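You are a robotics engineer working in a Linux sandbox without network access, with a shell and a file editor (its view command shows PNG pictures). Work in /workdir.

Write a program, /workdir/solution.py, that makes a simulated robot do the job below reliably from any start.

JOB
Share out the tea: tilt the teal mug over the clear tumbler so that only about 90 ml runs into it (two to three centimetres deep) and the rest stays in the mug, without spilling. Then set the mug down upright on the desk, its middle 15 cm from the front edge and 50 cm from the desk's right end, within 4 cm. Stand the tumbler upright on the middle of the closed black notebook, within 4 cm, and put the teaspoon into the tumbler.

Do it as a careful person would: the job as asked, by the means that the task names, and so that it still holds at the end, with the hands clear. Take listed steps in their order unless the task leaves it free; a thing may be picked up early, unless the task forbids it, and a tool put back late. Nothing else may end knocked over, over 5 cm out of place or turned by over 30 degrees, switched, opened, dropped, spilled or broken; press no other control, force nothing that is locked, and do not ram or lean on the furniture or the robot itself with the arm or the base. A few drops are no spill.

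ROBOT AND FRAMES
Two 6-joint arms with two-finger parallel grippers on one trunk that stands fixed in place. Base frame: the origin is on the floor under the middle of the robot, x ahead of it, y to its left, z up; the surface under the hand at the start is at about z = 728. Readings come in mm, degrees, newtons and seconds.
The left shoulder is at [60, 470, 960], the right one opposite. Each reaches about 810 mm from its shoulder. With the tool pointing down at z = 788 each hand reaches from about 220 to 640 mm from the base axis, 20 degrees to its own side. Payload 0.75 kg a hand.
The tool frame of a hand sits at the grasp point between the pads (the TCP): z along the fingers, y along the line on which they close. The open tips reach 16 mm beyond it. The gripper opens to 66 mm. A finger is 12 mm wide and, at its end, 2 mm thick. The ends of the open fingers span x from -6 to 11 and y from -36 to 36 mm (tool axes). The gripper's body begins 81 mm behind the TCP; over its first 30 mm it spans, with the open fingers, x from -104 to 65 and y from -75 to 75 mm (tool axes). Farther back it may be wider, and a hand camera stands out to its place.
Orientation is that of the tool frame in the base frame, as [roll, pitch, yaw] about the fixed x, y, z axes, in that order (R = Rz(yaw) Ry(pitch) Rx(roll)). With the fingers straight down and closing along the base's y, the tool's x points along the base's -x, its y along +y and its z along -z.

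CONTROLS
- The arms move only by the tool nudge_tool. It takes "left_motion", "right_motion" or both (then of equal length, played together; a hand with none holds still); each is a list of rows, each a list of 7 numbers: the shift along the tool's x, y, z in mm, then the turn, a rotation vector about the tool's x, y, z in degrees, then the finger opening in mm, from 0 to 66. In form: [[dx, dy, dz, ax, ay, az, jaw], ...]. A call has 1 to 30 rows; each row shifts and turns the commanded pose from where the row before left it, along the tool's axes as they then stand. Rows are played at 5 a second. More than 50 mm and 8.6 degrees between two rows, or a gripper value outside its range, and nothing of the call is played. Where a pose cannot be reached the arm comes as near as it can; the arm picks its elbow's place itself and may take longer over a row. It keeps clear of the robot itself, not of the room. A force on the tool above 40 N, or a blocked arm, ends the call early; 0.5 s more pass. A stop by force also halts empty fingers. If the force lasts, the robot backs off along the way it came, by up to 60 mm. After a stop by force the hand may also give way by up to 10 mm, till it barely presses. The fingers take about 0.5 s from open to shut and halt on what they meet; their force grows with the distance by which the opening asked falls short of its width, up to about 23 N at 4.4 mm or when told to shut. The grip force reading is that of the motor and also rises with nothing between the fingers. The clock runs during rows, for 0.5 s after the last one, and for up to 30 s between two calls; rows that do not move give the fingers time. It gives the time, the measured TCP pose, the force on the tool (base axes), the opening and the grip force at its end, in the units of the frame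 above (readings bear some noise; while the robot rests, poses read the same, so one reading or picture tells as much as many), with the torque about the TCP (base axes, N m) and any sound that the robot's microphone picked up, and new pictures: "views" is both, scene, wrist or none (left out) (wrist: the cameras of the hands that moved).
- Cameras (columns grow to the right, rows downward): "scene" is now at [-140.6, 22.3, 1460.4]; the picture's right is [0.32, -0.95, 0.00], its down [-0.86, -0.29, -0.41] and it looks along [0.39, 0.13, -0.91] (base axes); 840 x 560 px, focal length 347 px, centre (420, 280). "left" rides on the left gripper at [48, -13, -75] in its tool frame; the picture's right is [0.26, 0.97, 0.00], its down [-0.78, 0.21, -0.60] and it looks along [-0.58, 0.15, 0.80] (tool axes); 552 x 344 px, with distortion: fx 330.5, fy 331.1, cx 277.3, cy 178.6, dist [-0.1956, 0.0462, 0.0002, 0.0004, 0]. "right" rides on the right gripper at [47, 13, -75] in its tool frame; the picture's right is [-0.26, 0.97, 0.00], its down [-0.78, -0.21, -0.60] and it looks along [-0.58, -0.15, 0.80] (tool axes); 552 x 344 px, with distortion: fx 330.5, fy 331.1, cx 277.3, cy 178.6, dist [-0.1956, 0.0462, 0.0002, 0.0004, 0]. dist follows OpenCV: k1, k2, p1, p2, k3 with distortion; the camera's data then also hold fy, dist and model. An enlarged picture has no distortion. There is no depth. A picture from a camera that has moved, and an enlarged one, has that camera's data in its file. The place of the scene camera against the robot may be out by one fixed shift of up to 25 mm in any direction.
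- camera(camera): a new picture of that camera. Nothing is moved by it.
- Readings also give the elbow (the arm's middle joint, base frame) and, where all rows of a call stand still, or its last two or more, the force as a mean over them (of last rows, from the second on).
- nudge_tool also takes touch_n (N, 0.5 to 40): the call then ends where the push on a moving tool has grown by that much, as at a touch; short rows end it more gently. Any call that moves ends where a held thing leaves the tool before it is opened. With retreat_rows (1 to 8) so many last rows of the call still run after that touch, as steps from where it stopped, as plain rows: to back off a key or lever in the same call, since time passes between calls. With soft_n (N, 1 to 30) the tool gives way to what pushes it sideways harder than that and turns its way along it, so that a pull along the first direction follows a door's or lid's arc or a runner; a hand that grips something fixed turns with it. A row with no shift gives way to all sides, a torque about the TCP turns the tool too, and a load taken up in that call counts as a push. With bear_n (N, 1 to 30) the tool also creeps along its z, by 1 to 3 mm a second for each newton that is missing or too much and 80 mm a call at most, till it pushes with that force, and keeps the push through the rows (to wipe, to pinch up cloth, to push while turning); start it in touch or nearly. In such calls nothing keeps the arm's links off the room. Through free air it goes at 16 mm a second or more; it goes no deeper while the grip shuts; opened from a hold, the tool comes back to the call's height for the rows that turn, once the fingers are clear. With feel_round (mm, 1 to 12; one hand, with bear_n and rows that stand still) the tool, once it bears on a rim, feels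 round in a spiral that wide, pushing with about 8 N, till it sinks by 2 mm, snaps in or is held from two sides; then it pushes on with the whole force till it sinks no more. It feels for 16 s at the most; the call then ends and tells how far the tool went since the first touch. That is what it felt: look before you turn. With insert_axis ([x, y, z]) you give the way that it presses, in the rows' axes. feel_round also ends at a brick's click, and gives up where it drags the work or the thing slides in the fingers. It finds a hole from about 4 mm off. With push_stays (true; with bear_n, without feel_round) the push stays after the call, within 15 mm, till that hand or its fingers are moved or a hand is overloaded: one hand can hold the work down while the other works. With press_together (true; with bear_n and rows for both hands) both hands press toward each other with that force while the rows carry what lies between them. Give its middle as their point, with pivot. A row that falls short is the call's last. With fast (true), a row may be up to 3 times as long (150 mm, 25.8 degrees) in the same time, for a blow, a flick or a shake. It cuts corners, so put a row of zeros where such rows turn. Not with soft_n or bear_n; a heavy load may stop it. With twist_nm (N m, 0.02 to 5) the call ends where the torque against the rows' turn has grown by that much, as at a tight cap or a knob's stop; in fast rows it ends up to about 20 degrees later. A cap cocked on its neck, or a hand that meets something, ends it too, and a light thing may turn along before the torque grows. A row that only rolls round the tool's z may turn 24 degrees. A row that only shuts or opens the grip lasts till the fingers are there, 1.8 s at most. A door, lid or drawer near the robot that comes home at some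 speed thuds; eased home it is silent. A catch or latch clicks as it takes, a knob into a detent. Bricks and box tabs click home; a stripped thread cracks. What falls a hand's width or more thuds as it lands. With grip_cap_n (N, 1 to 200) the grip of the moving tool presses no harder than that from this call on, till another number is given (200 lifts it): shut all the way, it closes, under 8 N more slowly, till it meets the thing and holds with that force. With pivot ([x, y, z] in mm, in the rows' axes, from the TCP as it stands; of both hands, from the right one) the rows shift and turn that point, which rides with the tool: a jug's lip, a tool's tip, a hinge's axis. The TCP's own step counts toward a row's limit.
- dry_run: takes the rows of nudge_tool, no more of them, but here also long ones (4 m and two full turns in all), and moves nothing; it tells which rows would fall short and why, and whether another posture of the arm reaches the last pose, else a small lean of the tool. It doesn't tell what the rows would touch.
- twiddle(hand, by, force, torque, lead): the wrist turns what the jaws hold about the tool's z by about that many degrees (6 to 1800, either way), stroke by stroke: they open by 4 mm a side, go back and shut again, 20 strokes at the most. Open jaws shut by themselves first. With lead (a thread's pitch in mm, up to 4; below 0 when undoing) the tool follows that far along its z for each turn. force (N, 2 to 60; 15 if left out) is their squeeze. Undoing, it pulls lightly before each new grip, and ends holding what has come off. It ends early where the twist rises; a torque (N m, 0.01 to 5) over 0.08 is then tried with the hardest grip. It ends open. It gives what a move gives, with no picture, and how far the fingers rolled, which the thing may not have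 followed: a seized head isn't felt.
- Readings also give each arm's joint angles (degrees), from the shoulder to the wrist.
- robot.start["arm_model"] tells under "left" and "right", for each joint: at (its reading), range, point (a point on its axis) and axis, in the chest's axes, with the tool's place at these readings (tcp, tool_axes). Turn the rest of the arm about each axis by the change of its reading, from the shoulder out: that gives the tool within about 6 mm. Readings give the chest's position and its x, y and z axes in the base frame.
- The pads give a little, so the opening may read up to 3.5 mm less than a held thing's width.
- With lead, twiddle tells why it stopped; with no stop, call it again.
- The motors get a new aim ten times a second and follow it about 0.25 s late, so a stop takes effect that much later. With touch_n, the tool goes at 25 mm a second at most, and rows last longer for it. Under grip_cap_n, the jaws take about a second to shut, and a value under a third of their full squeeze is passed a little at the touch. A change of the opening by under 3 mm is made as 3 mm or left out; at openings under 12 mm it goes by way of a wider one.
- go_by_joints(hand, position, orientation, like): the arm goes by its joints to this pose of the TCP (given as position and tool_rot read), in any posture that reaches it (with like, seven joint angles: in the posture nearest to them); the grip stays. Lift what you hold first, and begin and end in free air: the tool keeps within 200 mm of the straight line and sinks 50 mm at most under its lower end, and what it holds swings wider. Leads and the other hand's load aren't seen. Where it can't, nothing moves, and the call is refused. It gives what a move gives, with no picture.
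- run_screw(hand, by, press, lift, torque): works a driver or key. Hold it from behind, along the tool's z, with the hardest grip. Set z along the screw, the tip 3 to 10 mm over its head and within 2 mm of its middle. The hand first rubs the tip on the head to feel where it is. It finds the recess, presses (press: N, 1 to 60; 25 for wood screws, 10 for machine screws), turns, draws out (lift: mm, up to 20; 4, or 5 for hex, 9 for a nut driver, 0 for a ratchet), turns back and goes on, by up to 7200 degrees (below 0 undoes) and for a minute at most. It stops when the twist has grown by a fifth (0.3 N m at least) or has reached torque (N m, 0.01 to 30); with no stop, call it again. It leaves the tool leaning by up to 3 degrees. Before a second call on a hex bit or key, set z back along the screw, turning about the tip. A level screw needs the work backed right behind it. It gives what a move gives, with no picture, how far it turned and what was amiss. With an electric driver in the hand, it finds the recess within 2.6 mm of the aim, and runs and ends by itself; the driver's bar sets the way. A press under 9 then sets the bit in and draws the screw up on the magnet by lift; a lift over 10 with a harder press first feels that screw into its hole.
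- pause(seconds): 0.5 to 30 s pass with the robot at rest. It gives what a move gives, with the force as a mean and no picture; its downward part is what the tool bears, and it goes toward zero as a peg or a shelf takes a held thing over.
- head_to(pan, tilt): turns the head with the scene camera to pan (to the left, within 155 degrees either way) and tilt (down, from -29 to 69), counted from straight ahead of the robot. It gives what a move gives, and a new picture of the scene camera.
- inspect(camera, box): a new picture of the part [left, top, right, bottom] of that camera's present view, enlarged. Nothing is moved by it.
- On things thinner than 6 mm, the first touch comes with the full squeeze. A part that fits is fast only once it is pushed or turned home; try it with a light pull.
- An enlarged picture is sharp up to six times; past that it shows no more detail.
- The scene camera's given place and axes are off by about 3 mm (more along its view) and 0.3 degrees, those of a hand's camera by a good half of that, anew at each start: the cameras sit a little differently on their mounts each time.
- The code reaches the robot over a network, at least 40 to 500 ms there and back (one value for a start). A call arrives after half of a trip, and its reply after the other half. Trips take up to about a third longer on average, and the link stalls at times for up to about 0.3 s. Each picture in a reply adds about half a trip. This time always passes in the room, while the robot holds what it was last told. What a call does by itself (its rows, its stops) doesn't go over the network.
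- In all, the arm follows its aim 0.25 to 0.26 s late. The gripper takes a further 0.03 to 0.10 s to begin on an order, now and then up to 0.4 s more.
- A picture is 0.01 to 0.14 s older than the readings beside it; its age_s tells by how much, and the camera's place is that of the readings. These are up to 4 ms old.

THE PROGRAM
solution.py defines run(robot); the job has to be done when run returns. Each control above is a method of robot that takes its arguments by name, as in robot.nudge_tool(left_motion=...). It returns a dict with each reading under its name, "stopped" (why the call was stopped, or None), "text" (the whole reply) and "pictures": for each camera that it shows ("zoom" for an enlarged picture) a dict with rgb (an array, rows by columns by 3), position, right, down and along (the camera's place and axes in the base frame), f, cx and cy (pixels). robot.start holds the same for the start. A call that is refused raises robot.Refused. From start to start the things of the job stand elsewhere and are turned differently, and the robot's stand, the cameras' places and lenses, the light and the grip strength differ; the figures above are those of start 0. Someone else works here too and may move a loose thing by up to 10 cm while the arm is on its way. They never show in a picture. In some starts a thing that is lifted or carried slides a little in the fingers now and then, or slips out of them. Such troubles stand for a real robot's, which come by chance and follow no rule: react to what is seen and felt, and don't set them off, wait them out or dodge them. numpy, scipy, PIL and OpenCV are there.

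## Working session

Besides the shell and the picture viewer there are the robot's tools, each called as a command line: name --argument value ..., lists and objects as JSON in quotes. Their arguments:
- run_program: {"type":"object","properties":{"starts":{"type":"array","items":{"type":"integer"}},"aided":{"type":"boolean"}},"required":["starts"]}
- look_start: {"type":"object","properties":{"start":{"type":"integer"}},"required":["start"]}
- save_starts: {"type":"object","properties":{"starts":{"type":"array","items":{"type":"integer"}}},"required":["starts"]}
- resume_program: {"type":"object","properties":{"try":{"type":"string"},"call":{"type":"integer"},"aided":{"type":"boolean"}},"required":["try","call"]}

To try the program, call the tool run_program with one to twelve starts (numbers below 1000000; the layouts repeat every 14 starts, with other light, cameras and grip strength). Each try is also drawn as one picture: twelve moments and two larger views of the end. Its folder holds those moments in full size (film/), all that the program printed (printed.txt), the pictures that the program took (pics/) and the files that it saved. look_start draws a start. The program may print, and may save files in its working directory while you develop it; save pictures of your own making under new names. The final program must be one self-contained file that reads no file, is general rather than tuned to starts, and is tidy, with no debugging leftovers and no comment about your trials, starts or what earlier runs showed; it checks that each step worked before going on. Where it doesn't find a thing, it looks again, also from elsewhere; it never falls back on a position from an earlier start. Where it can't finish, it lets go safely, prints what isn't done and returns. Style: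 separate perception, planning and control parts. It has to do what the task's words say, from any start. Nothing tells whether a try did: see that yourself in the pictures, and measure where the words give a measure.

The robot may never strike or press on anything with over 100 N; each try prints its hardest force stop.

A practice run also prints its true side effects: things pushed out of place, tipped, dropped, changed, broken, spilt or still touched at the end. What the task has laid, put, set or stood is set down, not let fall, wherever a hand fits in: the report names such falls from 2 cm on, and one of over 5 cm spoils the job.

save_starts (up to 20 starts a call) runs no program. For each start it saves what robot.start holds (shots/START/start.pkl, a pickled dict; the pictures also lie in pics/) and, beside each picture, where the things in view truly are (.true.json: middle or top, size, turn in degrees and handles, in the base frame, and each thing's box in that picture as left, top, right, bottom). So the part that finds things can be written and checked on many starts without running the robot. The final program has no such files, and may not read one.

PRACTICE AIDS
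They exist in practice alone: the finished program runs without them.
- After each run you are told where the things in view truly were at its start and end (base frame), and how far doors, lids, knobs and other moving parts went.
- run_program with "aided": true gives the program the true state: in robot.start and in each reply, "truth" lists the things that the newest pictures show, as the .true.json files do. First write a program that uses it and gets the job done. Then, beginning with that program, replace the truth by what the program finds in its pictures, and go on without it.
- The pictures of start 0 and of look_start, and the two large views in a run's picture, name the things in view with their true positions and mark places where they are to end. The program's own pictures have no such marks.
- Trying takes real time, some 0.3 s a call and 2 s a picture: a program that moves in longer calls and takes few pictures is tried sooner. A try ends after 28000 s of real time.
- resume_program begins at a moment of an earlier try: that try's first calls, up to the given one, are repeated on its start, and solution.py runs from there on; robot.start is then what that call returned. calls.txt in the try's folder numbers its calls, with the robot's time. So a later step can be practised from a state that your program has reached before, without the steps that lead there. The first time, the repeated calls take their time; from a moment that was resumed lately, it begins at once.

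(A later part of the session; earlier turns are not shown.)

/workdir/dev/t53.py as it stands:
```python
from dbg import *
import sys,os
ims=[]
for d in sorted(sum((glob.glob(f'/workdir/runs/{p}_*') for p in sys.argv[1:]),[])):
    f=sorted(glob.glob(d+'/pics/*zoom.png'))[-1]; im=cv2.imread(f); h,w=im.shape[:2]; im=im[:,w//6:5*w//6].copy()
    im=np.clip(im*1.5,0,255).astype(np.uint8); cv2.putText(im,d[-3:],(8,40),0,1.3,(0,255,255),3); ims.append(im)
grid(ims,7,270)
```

run_program --starts '[50015,50016,50017,50018,50019,50020,50021]'

```text
start 50015: the program ran to its end; ended at 326 s after 176 calls; force stops 0; side effects: none; picture: runs/052_start50015/film.png
truly, at the start (base frame, mm): mug middle [301.0, -261.0, 775.0], turned 163.0 degrees; tumbler middle [352.0, -41.0, 774.0], turned -109.0 degrees; desk front top [285.0, -100.0, 728.0], turned -90.0 degrees; notebook middle [269.0, 124.0, 734.0], turned -86.0 degrees; teaspoon middle [351.0, 269.0, 735.0], turned -7.0 degrees; space bar middle [479.0, 143.0, 736.0], slid to -0.0 (shut 0.0, open 2.0); altgr key middle [480.0, 74.0, 736.0], slid to -0.0 (shut 0.0, open 2.0); n key middle [498.0, 135.0, 738.0], slid to -0.0 (shut 0.0, open 2.0); m key middle [498.0, 117.0, 738.0], slid to -0.0 (shut 0.0, open 2.0); b key middle [497.0, 152.0, 738.0], slid to -0.0 (shut 0.0, open 2.0); monitor screen middle [659.0, 80.0, 1051.0], turned to -0.0 degrees (shut 0.0, open 12.0); alt key middle [478.0, 213.0, 736.0], slid to -0.0 (shut 0.0, open 2.0); comma key middle [499.0, 99.0, 738.0], slid to -0.0 (shut 0.0, open 2.0); v key middle [497.0, 170.0, 738.0], slid to -0.0 (shut 0.0, open 2.0); menu key middle [481.0, 50.0, 736.0], slid to -0.0 (shut 0.0, open 2.0); point key middle [499.0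, 82.0, 738.0], slid to -0.0 (shut 0.0, open 2.0)
truly, at the end (base frame, mm): mug middle [299.0, -277.0, 775.0], turned -159.0 degrees; tumbler middle [274.0, 122.0, 787.0], turned -103.0 degrees; desk front top [285.0, -100.0, 728.0], turned -90.0 degrees; notebook middle [269.0, 124.0, 734.0], turned -86.0 degrees; teaspoon middle [273.0, 109.0, 808.0], turned 94.0 degrees; microfibre cloth middle [329.0, 694.0, 731.0], its own corners [[164.0, 864.0, 731.0], [162.0, 540.0, 732.0], [485.0, 532.0, 731.0], [487.0, 855.0, 733.0]], 100% lying open; condenser microphone middle [500.0, -530.0, 738.0], turned 87.0 degrees; headphone volume knob middle [618.0, -490.0, 849.0], turned to 0.0 degrees (shut 0.0, open 270.0); main volume knob middle [623.0, -461.0, 842.0], turned to 45.0 degrees (shut 0.0, open 270.0); headphone plug middle [628.0, -492.0, 822.0], turned -100.0 degrees; monitor mix knob middle [636.0, -392.0, 848.0], turned to 135.0 degrees (shut 0.0, open 270.0); wireless mouse middle [545.0, -338.0, 752.0], turned -104.0 degrees; input two gain knob middle [639.0, -373.0, 849.0], turned to 0.0 degrees (shut 0.0, open 270.0); right mouse button middle [569.0, -360.0, 762.0], slid to -0.0 (shut 0.0, open 1.0); input two release tab middle [643.0, -352.0, 857.0], turned to -0.0 degrees (shut 0.0, open 30.0); mouse pad middle [530.0, -346.0, 729.0], turned -98.0 degrees
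truly, parts that move: space bar slides from 0 (shut) to 2 (open) mm: -0 at the start, -0 to -0 on the way, -0 at the end; altgr key slides from 0 (shut) to 2 (open) mm: -0 at the start, -0 to -0 on the way, -0 at the end; n key slides from 0 (shut) to 2 (open) mm: -0 at the start, -0 to -0 on the way, -0 at the end; m key slides from 0 (shut) to 2 (open) mm: -0 at the start, -0 to -0 on the way, -0 at the end; b key slides from 0 (shut) to 2 (open) mm: -0 at the start, -0 to -0 on the way, -0 at the end; monitor screen turns from 0 (shut) to 12 (open) degrees: -0 at the start, -0 to -0 on the way, -0 at the end; alt key slides from 0 (shut) to 2 (open) mm: -0 at the start, -0 to -0 on the way, -0 at the end; comma key slides from 0 (shut) to 2 (open) mm: -0 at the start, -0 to -0 on the way, -0 at the end
While sharing the tea: the rim has slid too far in the fingers.
The tumbler holds 87 ml.
The job is done.

start 50016: the program ran to its end; ended at 366 s after 203 calls; force stops 0; side effects: none; picture: runs/052_start50016/film.png
truly, at the start (base frame, mm): mug middle [450.0, -170.0, 775.0], turned -28.0 degrees; tumbler middle [310.0, -145.0, 774.0], turned 45.0 degrees; desk front top [385.0, -150.0, 728.0], turned -90.0 degrees; notebook middle [423.0, 63.0, 734.0], turned 102.0 degrees; teaspoon middle [438.0, 366.0, 735.0], turned 68.0 degrees
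truly, at the end (base frame, mm): mug middle [394.0, -321.0, 775.0], turned -176.0 degrees; tumbler middle [423.0, 64.0, 787.0], turned -54.0 degrees; desk front top [385.0, -150.0, 728.0], turned -90.0 degrees; notebook middle [423.0, 63.0, 734.0], turned 102.0 degrees; teaspoon middle [416.0, 54.0, 808.0], turned 50.0 degrees; microfibre cloth middle [429.0, 644.0, 731.0], its own corners [[264.0, 814.0, 731.0], [261.0, 490.0, 732.0], [585.0, 482.0, 731.0], [587.0, 805.0, 733.0]], 100% lying open
truly, parts that move: right speaker power switch turns from -11 (shut) to 11 (open) degrees: -11 at the start, -11 to -11 on the way, -11 at the end; monitor power button slides from 0 (shut) to 2 (open) mm: -0 at the start, -0 to -0 on the way, -0 at the end; enter key slides from 0 (shut) to 2 (open) mm: -0 at the start, -0 to -0 on the way, -0 at the end; keypad point key slides from 0 (shut) to 2 (open) mm: -0 at the start, -0 to -0 on the way, -0 at the end; keypad equals key slides from 0 (shut) to 2 (open) mm: -0 at the start, -0 to -0 on the way, -0 at the end; keypad three key slides from 0 (shut) to 2 (open) mm: -0 at the start, -0 to -0 on the way, -0 at the end; left mouse button slides from 0 (shut) to 1 (open) mm: -0 at the start, -0 to -0 on the way, -0 at the end; keypad zero key slides from 0 (shut) to 2 (open) mm: -0 at the start, -0 to -0 on the way, -0 at the end
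The tumbler holds 81 ml.
The job is done.

start 50017: the program ran to its end; ended at 334 s after 199 calls; force stops 0; side effects: none; picture: runs/052_start50017/film.png
truly, at the start (base frame, mm): mug middle [297.0, -211.0, 775.0], turned 42.0 degrees; tumbler middle [433.0, -158.0, 774.0], turned 177.0 degrees; desk front top [378.0, -95.0, 728.0], turned -135.0 degrees; notebook middle [483.0, 35.0, 734.0], turned 38.0 degrees; teaspoon middle [639.0, 270.0, 735.0], turned 128.0 degrees; monitor power button middle [535.0, -415.0, 868.0], slid to -0.0 (shut 0.0, open 2.0)
truly, at the end (base frame, mm): mug middle [279.0, -226.0, 775.0], turned 37.0 degrees; tumbler middle [487.0, 36.0, 787.0], turned -175.0 degrees; desk front top [378.0, -95.0, 728.0], turned -135.0 degrees; notebook middle [483.0, 35.0, 734.0], turned 38.0 degrees; teaspoon middle [492.0, 23.0, 808.0], turned 95.0 degrees; right speaker power switch middle [344.0, -603.0, 1109.0], turned to -11.0 degrees (shut -11.0, open 11.0); monitor mix knob middle [420.0, -550.0, 848.0], turned to 135.0 degrees (shut 0.0, open 270.0); input two gain knob middle [436.0, -538.0, 849.0], turned to 0.0 degrees (shut 0.0, open 270.0); main volume knob middle [362.0, -590.0, 842.0], turned to 45.0 degrees (shut 0.0, open 270.0); headphone volume knob middle [338.0, -607.0, 849.0], turned to 0.0 degrees (shut 0.0, open 270.0); headphone plug middle [344.0, -615.0, 822.0], turned -145.0 degrees; monitor power button middle [535.0, -415.0, 868.0], slid to -0.0 (shut 0.0, open 2.0); right mouse button middle [396.0, -481.0, 762.0], slid to -0.0 (shut 0.0, open 1.0); studio speaker middle [498.0, -669.0, 1082.0], turned -145.0 degrees; scroll wheel middle [409.0, -473.0, 760.0], turned to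 0.0 degrees (shut 0.0, open 360.0); left mouse button middle [422.0, -465.0, 762.0], slid to -0.0 (shut 0.0, open 1.0)
truly, parts that move: monitor power button slides from 0 (shut) to 2 (open) mm: -0 at the start, -0 to -0 on the way, -0 at the end; monitor mix knob turns from 0 (shut) to 270 (open) degrees: 135 at the start, 135 to 135 on the way, 135 at the end; input two gain knob turns from 0 (shut) to 270 (open) degrees: 0 at the start, 0 to 0 on the way, 0 at the end; main volume knob turns from 0 (shut) to 270 (open) degrees: 45 at the start, 45 to 45 on the way, 45 at the end; headphone volume knob turns from 0 (shut) to 270 (open) degrees: 0 at the start, 0 to 0 on the way, 0 at the end; right mouse button slides from 0 (shut) to 1 (open) mm: -0 at the start, -0 to -0 on the way, -0 at the end; left mouse button slides from 0 (shut) to 1 (open) mm: -0 at the start, -0 to -0 on the way, -0 at the end; right speaker power switch turns from -11 (shut) to 11 (open) degrees: -11 at the start, -11 to -11 on the way, -11 at the end
The tumbler holds 85 ml.
The job is done.

start 50018: the program ran to its end; ended at 263 s after 147 calls; force stops 0; side effects: none; picture: runs/052_start50018/film.png
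truly, at the start (base frame, mm): mug middle [359.0, -246.0, 775.0], turned 139.0 degrees; tumbler middle [323.0, -74.0, 774.0], turned -174.0 degrees; desk front top [335.0, -100.0, 728.0], turned -90.0 degrees; notebook middle [357.0, 96.0, 734.0], turned 108.0 degrees; teaspoon middle [411.0, 294.0, 735.0], turned -72.0 degrees; memory card middle [496.0, -168.0, 729.0], turned -78.0 degrees; enter key middle [534.0, -110.0, 736.0], slid to -0.0 (shut 0.0, open 2.0); keypad point key middle [534.0, -92.0, 736.0], slid to -0.0 (shut 0.0, open 2.0); keypad zero key middle [533.0, -66.0, 736.0], slid to -0.0 (shut 0.0, open 2.0); keypad equals key middle [553.0, -109.0, 738.0], slid to -0.0 (shut 0.0, open 2.0); keypad three key middle [552.0, -92.0, 738.0], slid to -0.0 (shut 0.0, open 2.0); keypad two key middle [552.0, -74.0, 738.0], slid to -0.0 (shut 0.0, open 2.0); right key middle [533.0, -34.0, 736.0], slid to -0.0 (shut 0.0, open 2.0); keypad one key middle [552.0, -56.0, 738.0], slid to -0.0 (shut 0.0, open 2.0); keypad plus key middle [571.0, -109.0, 739.0], slid to -0.0 (shut 0.0, open 2.0); down key middle [532.0, -16.0, 736.0], slid to -0.0 (shut 0.0, open 2.0)
truly, at the end (base frame, mm): mug middle [352.0, -277.0, 775.0], turned -158.0 degrees; tumbler middle [356.0, 83.0, 787.0], turned -179.0 degrees; desk front top [335.0, -100.0, 728.0], turned -90.0 degrees; notebook middle [357.0, 96.0, 734.0], turned 108.0 degrees; teaspoon middle [347.0, 73.0, 808.0], turned 49.0 degrees; microfibre cloth middle [379.0, 694.0, 731.0], its own corners [[214.0, 864.0, 731.0], [212.0, 540.0, 732.0], [535.0, 532.0, 731.0], [537.0, 855.0, 733.0]], 100% lying open; condenser microphone middle [550.0, -530.0, 738.0], turned 87.0 degrees; headphone volume knob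 middle [668.0, -490.0, 849.0], turned to 0.0 degrees (shut 0.0, open 270.0); wireless mouse middle [595.0, -338.0, 752.0], turned -104.0 degrees; main volume knob middle [673.0, -461.0, 842.0], turned to 45.0 degrees (shut 0.0, open 270.0); mouse pad middle [580.0, -346.0, 729.0], turned -98.0 degrees; right mouse button middle [619.0, -360.0, 762.0], slid to -0.0 (shut 0.0, open 1.0)
truly, parts that move: enter key slides from 0 (shut) to 2 (open) mm: -0 at the start, -0 to -0 on the way, -0 at the end; keypad point key slides from 0 (shut) to 2 (open) mm: -0 at the start, -0 to -0 on the way, -0 at the end; keypad zero key slides from 0 (shut) to 2 (open) mm: -0 at the start, -0 to -0 on the way, -0 at the end; keypad equals key slides from 0 (shut) to 2 (open) mm: -0 at the start, -0 to -0 on the way, -0 at the end; keypad three key slides from 0 (shut) to 2 (open) mm: -0 at the start, -0 to -0 on the way, -0 at the end; keypad two key slides from 0 (shut) to 2 (open) mm: -0 at the start, -0 to -0 on the way, -0 at the end; right key slides from 0 (shut) to 2 (open) mm: -0 at the start, -0 to -0 on the way, -0 at the end; keypad one key slides from 0 (shut) to 2 (open) mm: -0 at the start, -0 to -0 on the way, -0 at the end
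The tumbler holds 91 ml.
The job is done.

start 50019: the program ran to its end; ended at 284 s after 154 calls; force stops 0; side effects: none; picture: runs/052_start50019/film.png
truly, at the start (base frame, mm): mug middle [297.0, -190.0, 775.0], turned 62.0 degrees; tumbler middle [305.0, -33.0, 774.0], turned -82.0 degrees; desk front top [335.0, -100.0, 728.0], turned -90.0 degrees; notebook middle [385.0, 107.0, 734.0], turned -90.0 degrees; teaspoon middle [311.0, 321.0, 735.0], turned 77.0 degrees; memory card middle [496.0, -168.0, 729.0], turned -78.0 degrees; monitor power button middle [671.0, -215.0, 868.0], slid to -0.0 (shut 0.0, open 2.0); enter key middle [534.0, -110.0, 736.0], slid to -0.0 (shut 0.0, open 2.0); keypad equals key middle [553.0, -109.0, 738.0], slid to -0.0 (shut 0.0, open 2.0); usb stick middle [579.0, -172.0, 732.0], turned -105.0 degrees; keypad zero key middle [533.0, -66.0, 736.0], slid to -0.0 (shut 0.0, open 2.0); keypad plus key middle [571.0, -109.0, 739.0], slid to -0.0 (shut 0.0, open 2.0); keypad six key middle [571.0, -91.0, 739.0], slid to -0.0 (shut 0.0, open 2.0); keypad minus key middle [590.0, -108.0, 741.0], slid to -0.0 (shut 0.0, open 2.0); keypad nine key middle [590.0, -91.0, 741.0], slid to -0.0 (shut 0.0, open 2.0); wireless mouse middle [595.0, -338.0, 752.0], turned -104.0 degrees
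truly, at the end (base frame, mm): mug middle [355.0, -271.0, 775.0], turned 160.0 degrees; tumbler middle [380.0, 105.0, 787.0], turned -82.0 degrees; desk front top [335.0, -100.0, 728.0], turned -90.0 degrees; notebook middle [385.0, 107.0, 734.0], turned -90.0 degrees; teaspoon middle [373.0, 94.0, 809.0], turned 46.0 degrees; microfibre cloth middle [379.0, 694.0, 731.0], its own corners [[214.0, 864.0, 731.0], [212.0, 540.0, 732.0], [535.0, 532.0, 731.0], [537.0, 855.0, 733.0]], 100% lying open; condenser microphone middle [550.0, -530.0, 738.0], turned 87.0 degrees; headphone volume knob middle [668.0, -490.0, 849.0], turned to 0.0 degrees (shut 0.0, open 270.0); wireless mouse middle [595.0, -338.0, 752.0], turned -104.0 degrees; main volume knob middle [673.0, -461.0, 842.0], turned to 45.0 degrees (shut 0.0, open 270.0); mouse pad middle [580.0, -346.0, 729.0], turned -98.0 degrees; right mouse button middle [619.0, -360.0, 762.0], slid to -0.0 (shut 0.0, open 1.0); headphone plug middle [678.0, -492.0, 822.0], turned -100.0 degrees; monitor mix knob middle [686.0, -392.0, 848.0], turned to 135.0 degrees (shut 0.0, open 270.0)
truly, parts that move: monitor power button slides from 0 (shut) to 2 (open) mm: -0 at the start, -0 to -0 on the way, -0 at the end; enter key slides from 0 (shut) to 2 (open) mm: -0 at the start, -0 to -0 on the way, -0 at the end; keypad equals key slides from 0 (shut) to 2 (open) mm: -0 at the start, -0 to -0 on the way, -0 at the end; keypad zero key slides from 0 (shut) to 2 (open) mm: -0 at the start, -0 to -0 on the way, -0 at the end; keypad plus key slides from 0 (shut) to 2 (open) mm: -0 at the start, -0 to -0 on the way, -0 at the end; keypad six key slides from 0 (shut) to 2 (open) mm: -0 at the start, -0 to -0 on the way,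 -0 at the end; keypad minus key slides from 0 (shut) to 2 (open) mm: -0 at the start, -0 to -0 on the way, -0 at the end; keypad nine key slides from 0 (shut) to 2 (open) mm: -0 at the start, -0 to -0 on the way, -0 at the end
The tumbler holds 93 ml.
The job is done.

start 50020: the program ran to its end; ended at 283 s after 148 calls; force stops 0; side effects: none; picture: runs/052_start50020/film.png
truly, at the start (base frame, mm): mug middle [294.0, -145.0, 775.0], turned 61.0 degrees; tumbler middle [379.0, 14.0, 774.0], turned 138.0 degrees; desk front top [335.0, -50.0, 728.0], turned -90.0 degrees; notebook middle [323.0, 187.0, 734.0], turned 74.0 degrees; teaspoon middle [269.0, 402.0, 735.0], turned 129.0 degrees; memory card middle [496.0, -118.0, 729.0], turned -78.0 degrees; enter key middle [534.0, -59.0, 736.0], slid to -0.0 (shut 0.0, open 2.0); keypad point key middle [534.0, -42.0, 736.0], slid to -0.0 (shut 0.0, open 2.0); keypad zero key middle [533.0, -15.0, 736.0], slid to -0.0 (shut 0.0, open 2.0); keypad equals key middle [553.0, -59.0, 738.0], slid to -0.0 (shut 0.0, open 2.0); keypad three key middle [553.0, -41.0, 738.0], slid to -0.0 (shut 0.0, open 2.0); keypad two key middle [552.0, -24.0, 738.0], slid to -0.0 (shut 0.0, open 2.0); right key middle [533.0, 16.0, 736.0], slid to -0.0 (shut 0.0, open 2.0); keypad one key middle [552.0, -6.0, 738.0], slid to -0.0 (shut 0.0, open 2.0); keypad plus key middle [571.0, -59.0, 739.0], slid to -0.0 (shut 0.0, open 2.0); monitor power button middle [671.0, -165.0, 868.0], slid to -0.0 (shut 0.0, open 2.0)
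truly, at the end (base frame, mm): mug middle [355.0, -218.0, 775.0], turned -172.0 degrees; tumbler middle [324.0, 190.0, 787.0], turned 140.0 degrees; desk front top [335.0, -50.0, 728.0], turned -90.0 degrees; notebook middle [323.0, 187.0, 734.0], turned 74.0 degrees; teaspoon middle [315.0, 182.0, 809.0], turned 51.0 degrees; microfibre cloth middle [379.0, 744.0, 731.0], its own corners [[213.0, 914.0, 731.0], [211.0, 590.0, 732.0], [534.0, 582.0, 731.0], [536.0, 905.0, 733.0]], 100% lying open; condenser microphone middle [550.0, -480.0, 738.0], turned 87.0 degrees; headphone volume knob middle [668.0, -440.0, 849.0], turned to 0.0 degrees (shut 0.0, open 270.0); main volume knob middle [673.0, -411.0, 842.0], turned to 45.0 degrees (shut 0.0, open 270.0); headphone plug middle [678.0, -442.0, 822.0], turned -100.0 degrees; ctrl key middle [527.0, 308.0, 736.0], slid to -0.0 (shut 0.0, open 2.0)
truly, parts that move: enter key slides from 0 (shut) to 2 (open) mm: -0 at the start, -0 to -0 on the way, -0 at the end; keypad point key slides from 0 (shut) to 2 (open) mm: -0 at the start, -0 to -0 on the way, -0 at the end; keypad zero key slides from 0 (shut) to 2 (open) mm: -0 at the start, -0 to -0 on the way, -0 at the end; keypad equals key slides from 0 (shut) to 2 (open) mm: -0 at the start, -0 to -0 on the way, -0 at the end; keypad three key slides from 0 (shut) to 2 (open) mm: -0 at the start, -0 to -0 on the way, -0 at the end; keypad two key slides from 0 (shut) to 2 (open) mm: -0 at the start, -0 to -0 on the way, -0 at the end; right key slides from 0 (shut) to 2 (open) mm: -0 at the start, -0 to -0 on the way, -0 at the end; keypad one key slides from 0 (shut) to 2 (open) mm: -0 at the start, -0 to -0 on the way, -0 at the end
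The tumbler holds 80 ml.
The job is done.

start 50021: the program ran to its end; ended at 325 s after 176 calls; force stops 0; side effects: none; picture: runs/052_start50021/film.png
truly, at the start (base frame, mm): mug middle [348.0, -197.0, 775.0], turned -139.0 degrees; tumbler middle [315.0, -60.0, 774.0], turned -8.0 degrees; desk front top [335.0, -100.0, 728.0], turned -90.0 degrees; notebook middle [391.0, 122.0, 734.0], turned -92.0 degrees; teaspoon middle [343.0, 312.0, 735.0], turned -136.0 degrees; memory card middle [496.0, -168.0, 729.0], turned -78.0 degrees; altgr key middle [530.0, 73.0, 736.0], slid to -0.0 (shut 0.0, open 2.0); menu key middle [531.0, 50.0, 736.0], slid to -0.0 (shut 0.0, open 2.0); enter key middle [534.0, -110.0, 736.0], slid to -0.0 (shut 0.0, open 2.0); right ctrl key middle [531.0, 27.0, 736.0], slid to -0.0 (shut 0.0, open 2.0); monitor power button middle [671.0, -215.0, 868.0], slid to -0.0 (shut 0.0, open 2.0); keypad point key middle [534.0, -92.0, 736.0], slid to -0.0 (shut 0.0, open 2.0); monitor screen middle [709.0, 80.0, 1051.0], turned to -0.0 degrees (shut 0.0, open 12.0); left key middle [532.0, 1.0, 736.0], slid to -0.0 (shut 0.0, open 2.0); space bar middle [529.0, 143.0, 736.0], slid to -0.0 (shut 0.0, open 2.0); down key middle [532.0, -16.0, 736.0], slid to -0.0 (shut 0.0, open 2.0)
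truly, at the end (base frame, mm): mug middle [355.0, -286.0, 775.0], turned -28.0 degrees; tumbler middle [387.0, 120.0, 787.0], turned -8.0 degrees; desk front top [335.0, -100.0, 728.0], turned -90.0 degrees; notebook middle [391.0, 122.0, 734.0], turned -92.0 degrees; teaspoon middle [379.0, 110.0, 808.0], turned 48.0 degrees; microfibre cloth middle [379.0, 694.0, 731.0], its own corners [[214.0, 864.0, 731.0], [212.0, 540.0, 732.0], [535.0, 532.0, 731.0], [537.0, 855.0, 733.0]], 100% lying open; condenser microphone middle [550.0, -530.0, 738.0], turned 87.0 degrees; headphone volume knob middle [668.0, -490.0, 849.0], turned to 0.0 degrees (shut 0.0, open 270.0); wireless mouse middle [595.0, -338.0, 752.0], turned -104.0 degrees; main volume knob middle [673.0, -461.0, 842.0], turned to 45.0 degrees (shut 0.0, open 270.0); mouse pad middle [580.0, -346.0, 729.0], turned -98.0 degrees; right mouse button middle [619.0, -360.0, 762.0], slid to -0.0 (shut 0.0, open 1.0); headphone plug middle [678.0, -492.0, 822.0], turned -100.0 degrees; monitor mix knob middle [686.0, -392.0, 848.0], turned to 135.0 degrees (shut 0.0, open 270.0)
truly, parts that move: altgr key slides from 0 (shut) to 2 (open) mm: -0 at the start, -0 to -0 on the way, -0 at the end; menu key slides from 0 (shut) to 2 (open) mm: -0 at the start, -0 to -0 on the way, -0 at the end; enter key slides from 0 (shut) to 2 (open) mm: -0 at the start, -0 to -0 on the way, -0 at the end; right ctrl key slides from 0 (shut) to 2 (open) mm: -0 at the start, -0 to -0 on the way, -0 at the end; monitor power button slides from 0 (shut) to 2 (open) mm: -0 at the start, -0 to -0 on the way, -0 at the end; keypad point key slides from 0 (shut) to 2 (open) mm: -0 at the start, -0 to -0 on the way, -0 at the end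; monitor screen turns from 0 (shut) to 12 (open) degrees: -0 at the start, -0 to -0 on the way, -0 at the end; left key slides from 0 (shut) to 2 (open) mm: -0 at the start, -0 to -0 on the way, -0 at the end
The tumbler holds 92 ml.
While putting the teaspoon into the tumbler: the left arm was stopped in row 7 (left hand): the held thing left the tool.
The job is done.
```

```bash
cd /workdir/dev; python t53.py 052
```

```text
(no output)
```

View /tmp/a.png

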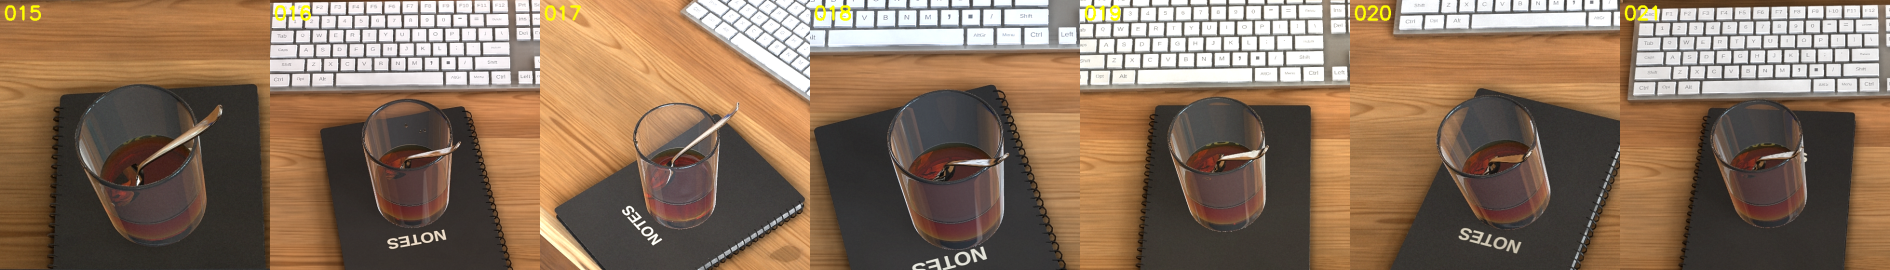

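run_program --starts '[50022,50023,50024,50025,50026,50027,50028]'

```text
start 50022: the program ran to its end; ended at 393 s after 205 calls; force stops 0; side effects: none; picture: runs/053_start50022/film.png
truly, at the start (base frame, mm): mug middle [378.0, -285.0, 775.0], turned -93.0 degrees; tumbler middle [289.0, -140.0, 774.0], turned -37.0 degrees; desk front top [335.0, -100.0, 728.0], turned -90.0 degrees; notebook middle [371.0, 76.0, 734.0], turned 149.0 degrees; teaspoon middle [320.0, 323.0, 735.0], turned -180.0 degrees; menu key middle [531.0, 50.0, 736.0], slid to -0.0 (shut 0.0, open 2.0); right ctrl key middle [531.0, 27.0, 736.0], slid to -0.0 (shut 0.0, open 2.0); altgr key middle [530.0, 74.0, 736.0], slid to -0.0 (shut 0.0, open 2.0); left key middle [532.0, 1.0, 736.0], slid to -0.0 (shut 0.0, open 2.0); down key middle [532.0, -16.0, 736.0], slid to -0.0 (shut 0.0, open 2.0); right key middle [533.0, -34.0, 736.0], slid to -0.0 (shut 0.0, open 2.0); right shift key middle [550.0, 36.0, 738.0], slid to -0.0 (shut 0.0, open 2.0); slash key middle [549.0, 64.0, 738.0], slid to -0.0 (shut 0.0, open 2.0); point key middle [549.0, 82.0, 738.0], slid to -0.0 (shut 0.0, open 2.0); up key middle [551.0, -16.0, 738.0], slid to -0.0 (shut 0.0, open 2.0); comma key middle [549.0, 100.0, 738.0], slid to -0.0 (shut 0.0, open 2.0)
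truly, at the end (base frame, mm): mug middle [341.0, -271.0, 775.0], turned 177.0 degrees; tumbler middle [371.0, 72.0, 787.0], turned 157.0 degrees; desk front top [335.0, -100.0, 728.0], turned -90.0 degrees; notebook middle [371.0, 76.0, 734.0], turned 149.0 degrees; teaspoon middle [360.0, 67.0, 808.0], turned 39.0 degrees; microfibre cloth middle [379.0, 694.0, 731.0], its own corners [[213.0, 864.0, 731.0], [211.0, 540.0, 732.0], [534.0, 532.0, 731.0], [536.0, 855.0, 733.0]], 100% lying open; condenser microphone middle [550.0, -530.0, 738.0], turned 87.0 degrees; headphone volume knob middle [668.0, -490.0, 849.0], turned to 0.0 degrees (shut 0.0, open 270.0); main volume knob middle [673.0, -461.0, 842.0], turned to 45.0 degrees (shut 0.0, open 270.0); wireless mouse middle [595.0, -338.0, 752.0], turned -104.0 degrees; mouse pad middle [580.0, -346.0, 729.0], turned -98.0 degrees; right mouse button middle [620.0, -360.0, 762.0], slid to -0.0 (shut 0.0, open 1.0); headphone plug middle [678.0, -492.0, 822.0], turned -100.0 degrees; monitor mix knob middle [686.0, -392.0, 848.0], turned to 135.0 degrees (shut 0.0, open 270.0)
truly, parts that move: menu key slides from 0 (shut) to 2 (open) mm: -0 at the start, -0 to -0 on the way, -0 at the end; right ctrl key slides from 0 (shut) to 2 (open) mm: -0 at the start, -0 to -0 on the way, -0 at the end; altgr key slides from 0 (shut) to 2 (open) mm: -0 at the start, -0 to -0 on the way, -0 at the end; left key slides from 0 (shut) to 2 (open) mm: -0 at the start, -0 to -0 on the way, -0 at the end; down key slides from 0 (shut) to 2 (open) mm: -0 at the start, -0 to -0 on the way, -0 at the end; right key slides from 0 (shut) to 2 (open) mm: -0 at the start, -0 to -0 on the way, -0 at the end; right shift key slides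 from 0 (shut) to 2 (open) mm: -0 at the start, -0 to -0 on the way, -0 at the end; slash key slides from 0 (shut) to 2 (open) mm: -0 at the start, -0 to -0 on the way, -0 at the end
The tumbler holds 87 ml.
The job is done.

start 50023: the program ran to its end; ended at 296 s after 153 calls; force stops 0; side effects: none; picture: runs/053_start50023/film.png
truly, at the start (base frame, mm): mug middle [431.0, -298.0, 775.0], turned 80.0 degrees; tumbler middle [395.0, -136.0, 774.0], turned 73.0 degrees; desk front top [385.0, -150.0, 728.0], turned -90.0 degrees; notebook middle [344.0, 60.0, 734.0], turned -81.0 degrees; teaspoon middle [392.0, 299.0, 735.0], turned -111.0 degrees
truly, at the end (base frame, mm): mug middle [394.0, -317.0, 775.0], turned 174.0 degrees; tumbler middle [351.0, 64.0, 787.0], turned -59.0 degrees; desk front top [385.0, -150.0, 728.0], turned -90.0 degrees; notebook middle [344.0, 60.0, 734.0], turned -81.0 degrees; teaspoon middle [339.0, 60.0, 808.0], turned 26.0 degrees; microfibre cloth middle [429.0, 644.0, 731.0], its own corners [[264.0, 814.0, 731.0], [261.0, 490.0, 732.0], [585.0, 482.0, 731.0], [587.0, 805.0, 733.0]], 100% lying open
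truly, parts that move: right speaker power switch turns from -11 (shut) to 11 (open) degrees: -11 at the start, -11 to -11 on the way, -11 at the end; right mouse button slides from 0 (shut) to 1 (open) mm: -0 at the start, -0 to -0 on the way, -0 at the end; monitor power button slides from 0 (shut) to 2 (open) mm: -0 at the start, -0 to -0 on the way, -0 at the end; scroll wheel turns from 0 (shut) to 360 (open) degrees: 0 at the start, 0 to 0 on the way, 0 at the end; left mouse button slides from 0 (shut) to 1 (open) mm: -0 at the start, -0 to -0 on the way, -0 at the end; input two gain knob turns from 0 (shut) to 270 (open) degrees: 0 at the start, 0 to 0 on the way, 0 at the end; monitor mix knob turns from 0 (shut) to 270 (open) degrees: 135 at the start, 135 to 135 on the way, 135 at the end; input one gain knob turns from 0 (shut) to 270 (open) degrees: 0 at the start, 0 to 0 on the way, 0 at the end
The tumbler holds 82 ml.
The job is done.

start 50024: the program ran to its end; ended at 294 s after 148 calls; force stops 0; side effects: none; picture: runs/053_start50024/film.png
truly, at the start (base frame, mm): mug middle [302.0, -214.0, 775.0], turned 112.0 degrees; tumbler middle [307.0, -40.0, 774.0], turned 133.0 degrees; desk front top [335.0, -100.0, 728.0], turned -90.0 degrees; notebook middle [383.0, 137.0, 734.0], turned -99.0 degrees; teaspoon middle [364.0, 315.0, 735.0], turned 103.0 degrees; space bar middle [529.0, 143.0, 736.0], slid to -0.0 (shut 0.0, open 2.0); altgr key middle [530.0, 74.0, 736.0], slid to -0.0 (shut 0.0, open 2.0); menu key middle [531.0, 50.0, 736.0], slid to -0.0 (shut 0.0, open 2.0); m key middle [548.0, 117.0, 738.0], slid to -0.0 (shut 0.0, open 2.0); comma key middle [549.0, 100.0, 738.0], slid to -0.0 (shut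 0.0, open 2.0); n key middle [548.0, 135.0, 738.0], slid to -0.0 (shut 0.0, open 2.0); point key middle [549.0, 82.0, 738.0], slid to -0.0 (shut 0.0, open 2.0); b key middle [547.0, 152.0, 738.0], slid to -0.0 (shut 0.0, open 2.0); right ctrl key middle [531.0, 27.0, 736.0], slid to -0.0 (shut 0.0, open 2.0); slash key middle [549.0, 64.0, 738.0], slid to -0.0 (shut 0.0, open 2.0); v key middle [547.0, 170.0, 738.0], slid to -0.0 (shut 0.0, open 2.0)
truly, at the end (base frame, mm): mug middle [351.0, -269.0, 775.0], turned -167.0 degrees; tumbler middle [378.0, 138.0, 787.0], turned 139.0 degrees; desk front top [335.0, -100.0, 728.0], turned -90.0 degrees; notebook middle [383.0, 137.0, 734.0], turned -99.0 degrees; teaspoon middle [370.0, 128.0, 809.0], turned 51.0 degrees; microfibre cloth middle [379.0, 694.0, 731.0], its own corners [[213.0, 864.0, 731.0], [211.0, 540.0, 732.0], [534.0, 532.0, 731.0], [536.0, 855.0, 733.0]], 100% lying open; condenser microphone middle [550.0, -530.0, 738.0], turned 87.0 degrees; headphone volume knob middle [668.0, -490.0, 849.0], turned to 0.0 degrees (shut 0.0, open 270.0); main volume knob middle [673.0, -461.0, 842.0], turned to 45.0 degrees (shut 0.0, open 270.0); wireless mouse middle [595.0, -338.0, 752.0], turned -104.0 degrees; mouse pad middle [580.0, -346.0, 729.0], turned -98.0 degrees; right mouse button middle [620.0, -360.0, 762.0], slid to -0.0 (shut 0.0, open 1.0); headphone plug middle [678.0, -492.0, 822.0], turned -100.0 degrees; monitor mix knob middle [686.0, -392.0, 848.0], turned to 135.0 degrees (shut 0.0, open 270.0)
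truly, parts that move: space bar slides from 0 (shut) to 2 (open) mm: -0 at the start, -0 to -0 on the way, -0 at the end; altgr key slides from 0 (shut) to 2 (open) mm: -0 at the start, -0 to -0 on the way, -0 at the end; menu key slides from 0 (shut) to 2 (open) mm: -0 at the start, -0 to -0 on the way, -0 at the end; m key slides from 0 (shut) to 2 (open) mm: -0 at the start, -0 to -0 on the way, -0 at the end; comma key slides from 0 (shut) to 2 (open) mm: -0 at the start, -0 to -0 on the way, -0 at the end; n key slides from 0 (shut) to 2 (open) mm: -0 at the start, -0 to -0 on the way, -0 at the end; point key slides from 0 (shut) to 2 (open) mm: -0 at the start, -0 to -0 on the way, -0 at the end; b key slides from 0 (shut) to 2 (open) mm: -0 at the start, -0 to -0 on the way, -0 at the end
The tumbler holds 94 ml.
The job is done.

start 50025: the program ran to its end; ended at 395 s after 230 calls; force stops 0; side effects: none; picture: runs/053_start50025/film.png
truly, at the start (base frame, mm): mug middle [407.0, -176.0, 775.0], turned 176.0 degrees; tumbler middle [445.0, -37.0, 774.0], turned 7.0 degrees; desk front top [385.0, -100.0, 728.0], turned -90.0 degrees; notebook middle [378.0, 135.0, 734.0], turned 93.0 degrees; teaspoon middle [452.0, 296.0, 735.0], turned -56.0 degrees; memory card middle [546.0, -168.0, 729.0], turned -78.0 degrees; enter key middle [584.0, -109.0, 736.0], slid to -0.0 (shut 0.0, open 2.0); keypad point key middle [584.0, -92.0, 736.0], slid to -0.0 (shut 0.0, open 2.0); keypad zero key middle [583.0, -65.0, 736.0], slid to -0.0 (shut 0.0, open 2.0); keypad equals key middle [603.0, -109.0, 738.0], slid to -0.0 (shut 0.0, open 2.0)
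truly, at the end (base frame, mm): mug middle [402.0, -276.0, 775.0], turned 175.0 degrees; tumbler middle [380.0, 136.0, 787.0], turned 2.0 degrees; desk front top [385.0, -100.0, 728.0], turned -90.0 degrees; notebook middle [378.0, 135.0, 734.0], turned 93.0 degrees; teaspoon middle [369.0, 113.0, 818.0], turned 86.0 degrees; microfibre cloth middle [429.0, 694.0, 731.0], its own corners [[263.0, 864.0, 731.0], [261.0, 540.0, 732.0], [584.0, 532.0, 731.0], [586.0, 855.0, 733.0]], 100% lying open; condenser microphone middle [600.0, -530.0, 738.0], turned 87.0 degrees
truly, parts that move: enter key slides from 0 (shut) to 2 (open) mm: -0 at the start, -0 to -0 on the way, -0 at the end; keypad point key slides from 0 (shut) to 2 (open) mm: -0 at the start, -0 to -0 on the way, -0 at the end; keypad zero key slides from 0 (shut) to 2 (open) mm: -0 at the start, -0 to -0 on the way, -0 at the end; keypad equals key slides from 0 (shut) to 2 (open) mm: -0 at the start, -0 to -0 on the way, -0 at the end; right speaker power switch turns from -11 (shut) to 11 (open) degrees: -11 at the start, -11 to -11 on the way, -11 at the end; monitor power button slides from 0 (shut) to 2 (open) mm: -0 at the start, -0 to -0 on the way, -0 at the end; right mouse button slides from 0 (shut) to 1 (open) mm: -0 at the start, -0 to -0 on the way, -0 at the end; scroll wheel turns from 0 (shut) to 360 (open) degrees: 0 at the start, 0 to 0 on the way, 0 at the end
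While sharing the tea: the rim has slid too far in the fingers.
The tumbler holds 94 ml.
The job is done.

start 50026: the program ran to its end; ended at 387 s after 196 calls; force stops 0; side effects: none; picture: runs/053_start50026/film.png
truly, at the start (base frame, mm): mug middle [366.0, -262.0, 775.0], turned -95.0 degrees; tumbler middle [286.0, -134.0, 774.0], turned 113.0 degrees; desk front top [335.0, -100.0, 728.0], turned -90.0 degrees; notebook middle [387.0, 112.0, 734.0], turned -180.0 degrees; teaspoon middle [308.0, 350.0, 735.0], turned -27.0 degrees; menu key middle [531.0, 50.0, 736.0], slid to -0.0 (shut 0.0, open 2.0); right ctrl key middle [531.0, 27.0, 736.0], slid to -0.0 (shut 0.0, open 2.0); altgr key middle [530.0, 74.0, 736.0], slid to -0.0 (shut 0.0, open 2.0); left key middle [532.0, 1.0, 736.0], slid to -0.0 (shut 0.0, open 2.0); down key middle [532.0, -16.0, 736.0], slid to -0.0 (shut 0.0, open 2.0); right key middle [533.0, -34.0, 736.0], slid to -0.0 (shut 0.0, open 2.0); right shift key middle [550.0, 36.0, 738.0], slid to -0.0 (shut 0.0, open 2.0); slash key middle [549.0, 64.0, 738.0], slid to -0.0 (shut 0.0, open 2.0); point key middle [549.0, 82.0, 738.0], slid to -0.0 (shut 0.0, open 2.0); comma key middle [549.0, 100.0, 738.0], slid to -0.0 (shut 0.0, open 2.0); up key middle [551.0, -16.0, 738.0], slid to -0.0 (shut 0.0, open 2.0)
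truly, at the end (base frame, mm): mug middle [366.0, -273.0, 775.0], turned 17.0 degrees; tumbler middle [388.0, 110.0, 787.0], turned 120.0 degrees; desk front top [335.0, -100.0, 728.0], turned -90.0 degrees; notebook middle [387.0, 112.0, 734.0], turned -180.0 degrees; teaspoon middle [383.0, 98.0, 808.0], turned 60.0 degrees; microfibre cloth middle [379.0, 694.0, 731.0], its own corners [[213.0, 864.0, 731.0], [211.0, 540.0, 732.0], [534.0, 532.0, 731.0], [536.0, 855.0, 733.0]], 100% lying open; condenser microphone middle [550.0, -530.0, 738.0], turned 87.0 degrees; headphone volume knob middle [668.0, -490.0, 849.0], turned to 0.0 degrees (shut 0.0, open 270.0); wireless mouse middle [595.0, -338.0, 752.0], turned -104.0 degrees; main volume knob middle [673.0, -461.0, 842.0], turned to 45.0 degrees (shut 0.0, open 270.0); mouse pad middle [580.0, -346.0, 729.0], turned -98.0 degrees; floppy disk middle [595.0, 605.0, 730.0], turned -84.0 degrees; right mouse button middle [620.0, -360.0, 762.0], slid to -0.0 (shut 0.0, open 1.0); headphone plug middle [678.0, -492.0, 822.0], turned -100.0 degrees
truly, parts that move: menu key slides from 0 (shut) to 2 (open) mm: -0 at the start, -0 to -0 on the way, -0 at the end; right ctrl key slides from 0 (shut) to 2 (open) mm: -0 at the start, -0 to -0 on the way, -0 at the end; altgr key slides from 0 (shut) to 2 (open) mm: -0 at the start, -0 to -0 on the way, -0 at the end; left key slides from 0 (shut) to 2 (open) mm: -0 at the start, -0 to -0 on the way, -0 at the end; down key slides from 0 (shut) to 2 (open) mm: -0 at the start, -0 to -0 on the way, -0 at the end; right key slides from 0 (shut) to 2 (open) mm: -0 at the start, -0 to -0 on the way, -0 at the end; right shift key slides from 0 (shut) to 2 (open) mm: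 -0 at the start, -0 to -0 on the way, -0 at the end; slash key slides from 0 (shut) to 2 (open) mm: -0 at the start, -0 to -0 on the way, -0 at the end
The tumbler holds 95 ml.
The job is done.

start 50027: the program ran to its end; ended at 389 s after 214 calls; force stops 0; side effects: none; picture: runs/053_start50027/film.png
truly, at the start (base frame, mm): mug middle [446.0, -212.0, 775.0], turned 86.0 degrees; tumbler middle [338.0, -93.0, 774.0], turned -162.0 degrees; desk front top [385.0, -100.0, 728.0], turned -90.0 degrees; notebook middle [360.0, 96.0, 734.0], turned -82.0 degrees; teaspoon middle [289.0, 328.0, 735.0], turned -66.0 degrees; altgr key middle [580.0, 74.0, 736.0], slid to -0.0 (shut 0.0, open 2.0); menu key middle [581.0, 50.0, 736.0], slid to -0.0 (shut 0.0, open 2.0); space bar middle [579.0, 143.0, 736.0], slid to -0.0 (shut 0.0, open 2.0); right ctrl key middle [581.0, 27.0, 736.0], slid to -0.0 (shut 0.0, open 2.0); left key middle [582.0, 1.0, 736.0], slid to -0.0 (shut 0.0, open 2.0); point key middle [599.0, 82.0, 738.0], slid to -0.0 (shut 0.0, open 2.0); comma key middle [599.0, 100.0, 738.0], slid to -0.0 (shut 0.0, open 2.0); slash key middle [599.0, 64.0, 738.0], slid to -0.0 (shut 0.0, open 2.0); m key middle [598.0, 117.0, 738.0], slid to -0.0 (shut 0.0, open 2.0); n key middle [598.0, 135.0, 738.0], slid to -0.0 (shut 0.0, open 2.0); down key middle [582.0, -16.0, 736.0], slid to -0.0 (shut 0.0, open 2.0)
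truly, at the end (base frame, mm): mug middle [390.0, -271.0, 775.0], turned -158.0 degrees; tumbler middle [365.0, 94.0, 787.0], turned 47.0 degrees; desk front top [385.0, -100.0, 728.0], turned -90.0 degrees; notebook middle [360.0, 96.0, 734.0], turned -82.0 degrees; teaspoon middle [361.0, 82.0, 808.0], turned 60.0 degrees; microfibre cloth middle [429.0, 694.0, 731.0], its own corners [[263.0, 864.0, 731.0], [261.0, 540.0, 732.0], [584.0, 532.0, 731.0], [586.0, 855.0, 733.0]], 100% lying open
truly, parts that move: altgr key slides from 0 (shut) to 2 (open) mm: -0 at the start, -0 to -0 on the way, -0 at the end; menu key slides from 0 (shut) to 2 (open) mm: -0 at the start, -0 to -0 on the way, -0 at the end; space bar slides from 0 (shut) to 2 (open) mm: -0 at the start, -0 to -0 on the way, -0 at the end; right ctrl key slides from 0 (shut) to 2 (open) mm: -0 at the start, -0 to -0 on the way, -0 at the end; left key slides from 0 (shut) to 2 (open) mm: -0 at the start, -0 to -0 on the way, -0 at the end; point key slides from 0 (shut) to 2 (open) mm: -0 at the start, -0 to -0 on the way, -0 at the end; comma key slides from 0 (shut) to 2 (open) mm: -0 at the start, -0 to -0 on the way, -0 at the end; slash key slides from 0 (shut) to 2 (open) mm: -0 at the start, -0 to -0 on the way, -0 at the end
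The tumbler holds 54 ml.
The tumbler holds 86 ml.
The job is done.

start 50028: the program ran to its end; ended at 317 s after 166 calls; force stops 0; side effects: none; picture: runs/053_start50028/film.png
truly, at the start (base frame, mm): mug middle [345.0, -184.0, 775.0], turned 23.0 degrees; tumbler middle [331.0, -39.0, 774.0], turned 104.0 degrees; desk front top [335.0, -150.0, 728.0], turned -90.0 degrees; notebook middle [392.0, 122.0, 734.0], turned 92.0 degrees; teaspoon middle [297.0, 301.0, 735.0], turned -107.0 degrees; memory card middle [496.0, -218.0, 729.0], turned -78.0 degrees; keypad point key middle [534.0, -142.0, 736.0], slid to -0.0 (shut 0.0, open 2.0); keypad zero key middle [533.0, -116.0, 736.0], slid to -0.0 (shut 0.0, open 2.0); enter key middle [534.0, -160.0, 736.0], slid to -0.0 (shut 0.0, open 2.0); right key middle [533.0, -84.0, 736.0], slid to -0.0 (shut 0.0, open 2.0); down key middle [532.0, -66.0, 736.0], slid to -0.0 (shut 0.0, open 2.0); keypad three key middle [552.0, -142.0, 738.0], slid to -0.0 (shut 0.0, open 2.0); left key middle [532.0, -49.0, 736.0], slid to -0.0 (shut 0.0, open 2.0); keypad two key middle [552.0, -124.0, 738.0], slid to -0.0 (shut 0.0, open 2.0); keypad equals key middle [553.0, -159.0, 738.0], slid to -0.0 (shut 0.0, open 2.0); keypad one key middle [552.0, -106.0, 738.0], slid to -0.0 (shut 0.0, open 2.0)
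truly, at the end (base frame, mm): mug middle [366.0, -326.0, 775.0], turned 20.0 degrees; tumbler middle [397.0, 120.0, 787.0], turned 126.0 degrees; desk front top [335.0, -150.0, 728.0], turned -90.0 degrees; notebook middle [392.0, 122.0, 734.0], turned 92.0 degrees; teaspoon middle [394.0, 108.0, 809.0], turned 83.0 degrees; microfibre cloth middle [379.0, 644.0, 731.0], its own corners [[214.0, 814.0, 731.0], [211.0, 490.0, 732.0], [535.0, 482.0, 731.0], [537.0, 805.0, 733.0]], 100% lying open; wireless mouse middle [595.0, -388.0, 752.0], turned -104.0 degrees; condenser microphone middle [550.0, -580.0, 738.0], turned 87.0 degrees; memory card middle [496.0, -218.0, 729.0], turned -78.0 degrees; mouse pad middle [580.0, -396.0, 729.0], turned -98.0 degrees; right mouse button middle [619.0, -410.0, 762.0], slid to -0.0 (shut 0.0, open 1.0); headphone volume knob middle [668.0, -540.0, 849.0], turned to 0.0 degrees (shut 0.0, open 270.0); main volume knob middle [673.0, -511.0, 842.0], turned to 45.0 degrees (shut 0.0, open 270.0); monitor mix knob middle [686.0, -442.0, 848.0], turned to 135.0 degrees (shut 0.0, open 270.0); floppy disk middle [595.0, 555.0, 730.0], turned -84.0 degrees; left mouse button middle [627.0, -380.0, 762.0], slid to -0.0 (shut 0.0, open 1.0)
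truly, parts that move: keypad point key slides from 0 (shut) to 2 (open) mm: -0 at the start, -0 to -0 on the way, -0 at the end; keypad zero key slides from 0 (shut) to 2 (open) mm: -0 at the start, -0 to -0 on the way, -0 at the end; enter key slides from 0 (shut) to 2 (open) mm: -0 at the start, -0 to -0 on the way, -0 at the end; right key slides from 0 (shut) to 2 (open) mm: -0 at the start, -0 to -0 on the way, -0 at the end; down key slides from 0 (shut) to 2 (open) mm: -0 at the start, -0 to -0 on the way, -0 at the end; keypad three key slides from 0 (shut) to 2 (open) mm: -0 at the start, -0 to -0 on the way, -0 at the end; left key slides from 0 (shut) to 2 (open) mm: -0 at the start, -0 to -0 on the way, -0 at the end; keypad two key slides from 0 (shut) to 2 (open) mm: -0 at the start, -0 to -0 on the way, -0 at the end
The tumbler holds 64 ml.
The tumbler holds 84 ml.
The job is done.
```

```bash
cd /workdir/dev; python t53.py 053; cat t53.py; ls ../runs/053_start50025 ../runs/053_start50025/film; tail -30 ../runs/053_start50025/calls.txt | cut -c1-200
```

```text
from dbg import *
import sys,os
ims=[]
for d in sorted(sum((glob.glob(f'/workdir/runs/{p}_*') for p in sys.argv[1:]),[])):
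    f=sorted(glob.glob(d+'/pics/*zoom.png'))[-1]; im=cv2.imread(f); h,w=im.shape[:2]; im=im[:,w//6:5*w//6].copy()
    im=np.clip(im*1.5,0,255).astype(np.uint8); cv2.putText(im,d[-3:],(8,40),0,1.3,(0,255,255),3); ims.append(im)
grid(ims,7,270)
../runs/053_start50025:
calls.txt
film
film.png
pics
printed.txt
solution.py

../runs/053_start50025/film:
00_0s.png
01_15s.png
02_32s.png
03_58s.png
04_83s.png
05_112s.png
06_133s.png
07_175s.png
08_220s.png
09_279s.png
10_328s.png
11_395s.png
201 341.4 s inspect
202 346.1 s nudge_tool
203 346.2 s camera
204 348.6 s nudge_tool
205 348.8 s camera
206 352.0 s nudge_tool
207 353.0 s nudge_tool
208 354.0 s nudge_tool
209 355.0 s nudge_tool
210 356.0 s nudge_tool
211 357.0 s nudge_tool
212 358.0 s nudge_tool
213 359.0 s nudge_tool
214 360.0 s nudge_tool
215 361.6 s nudge_tool
216 364.8 s nudge_tool
217 369.5 s nudge_tool
218 374.1 s nudge_tool
219 374.2 s inspect
220 376.6 s inspect
221 378.4 s nudge_tool
222 383.0 s nudge_tool
223 384.5 s nudge_tool
224 386.7 s nudge_tool
225 391.9 s nudge_tool
226 392.0 s inspect
227 392.2 s inspect
228 392.5 s inspect
229 392.9 s inspect
230 395.4 s inspect
```

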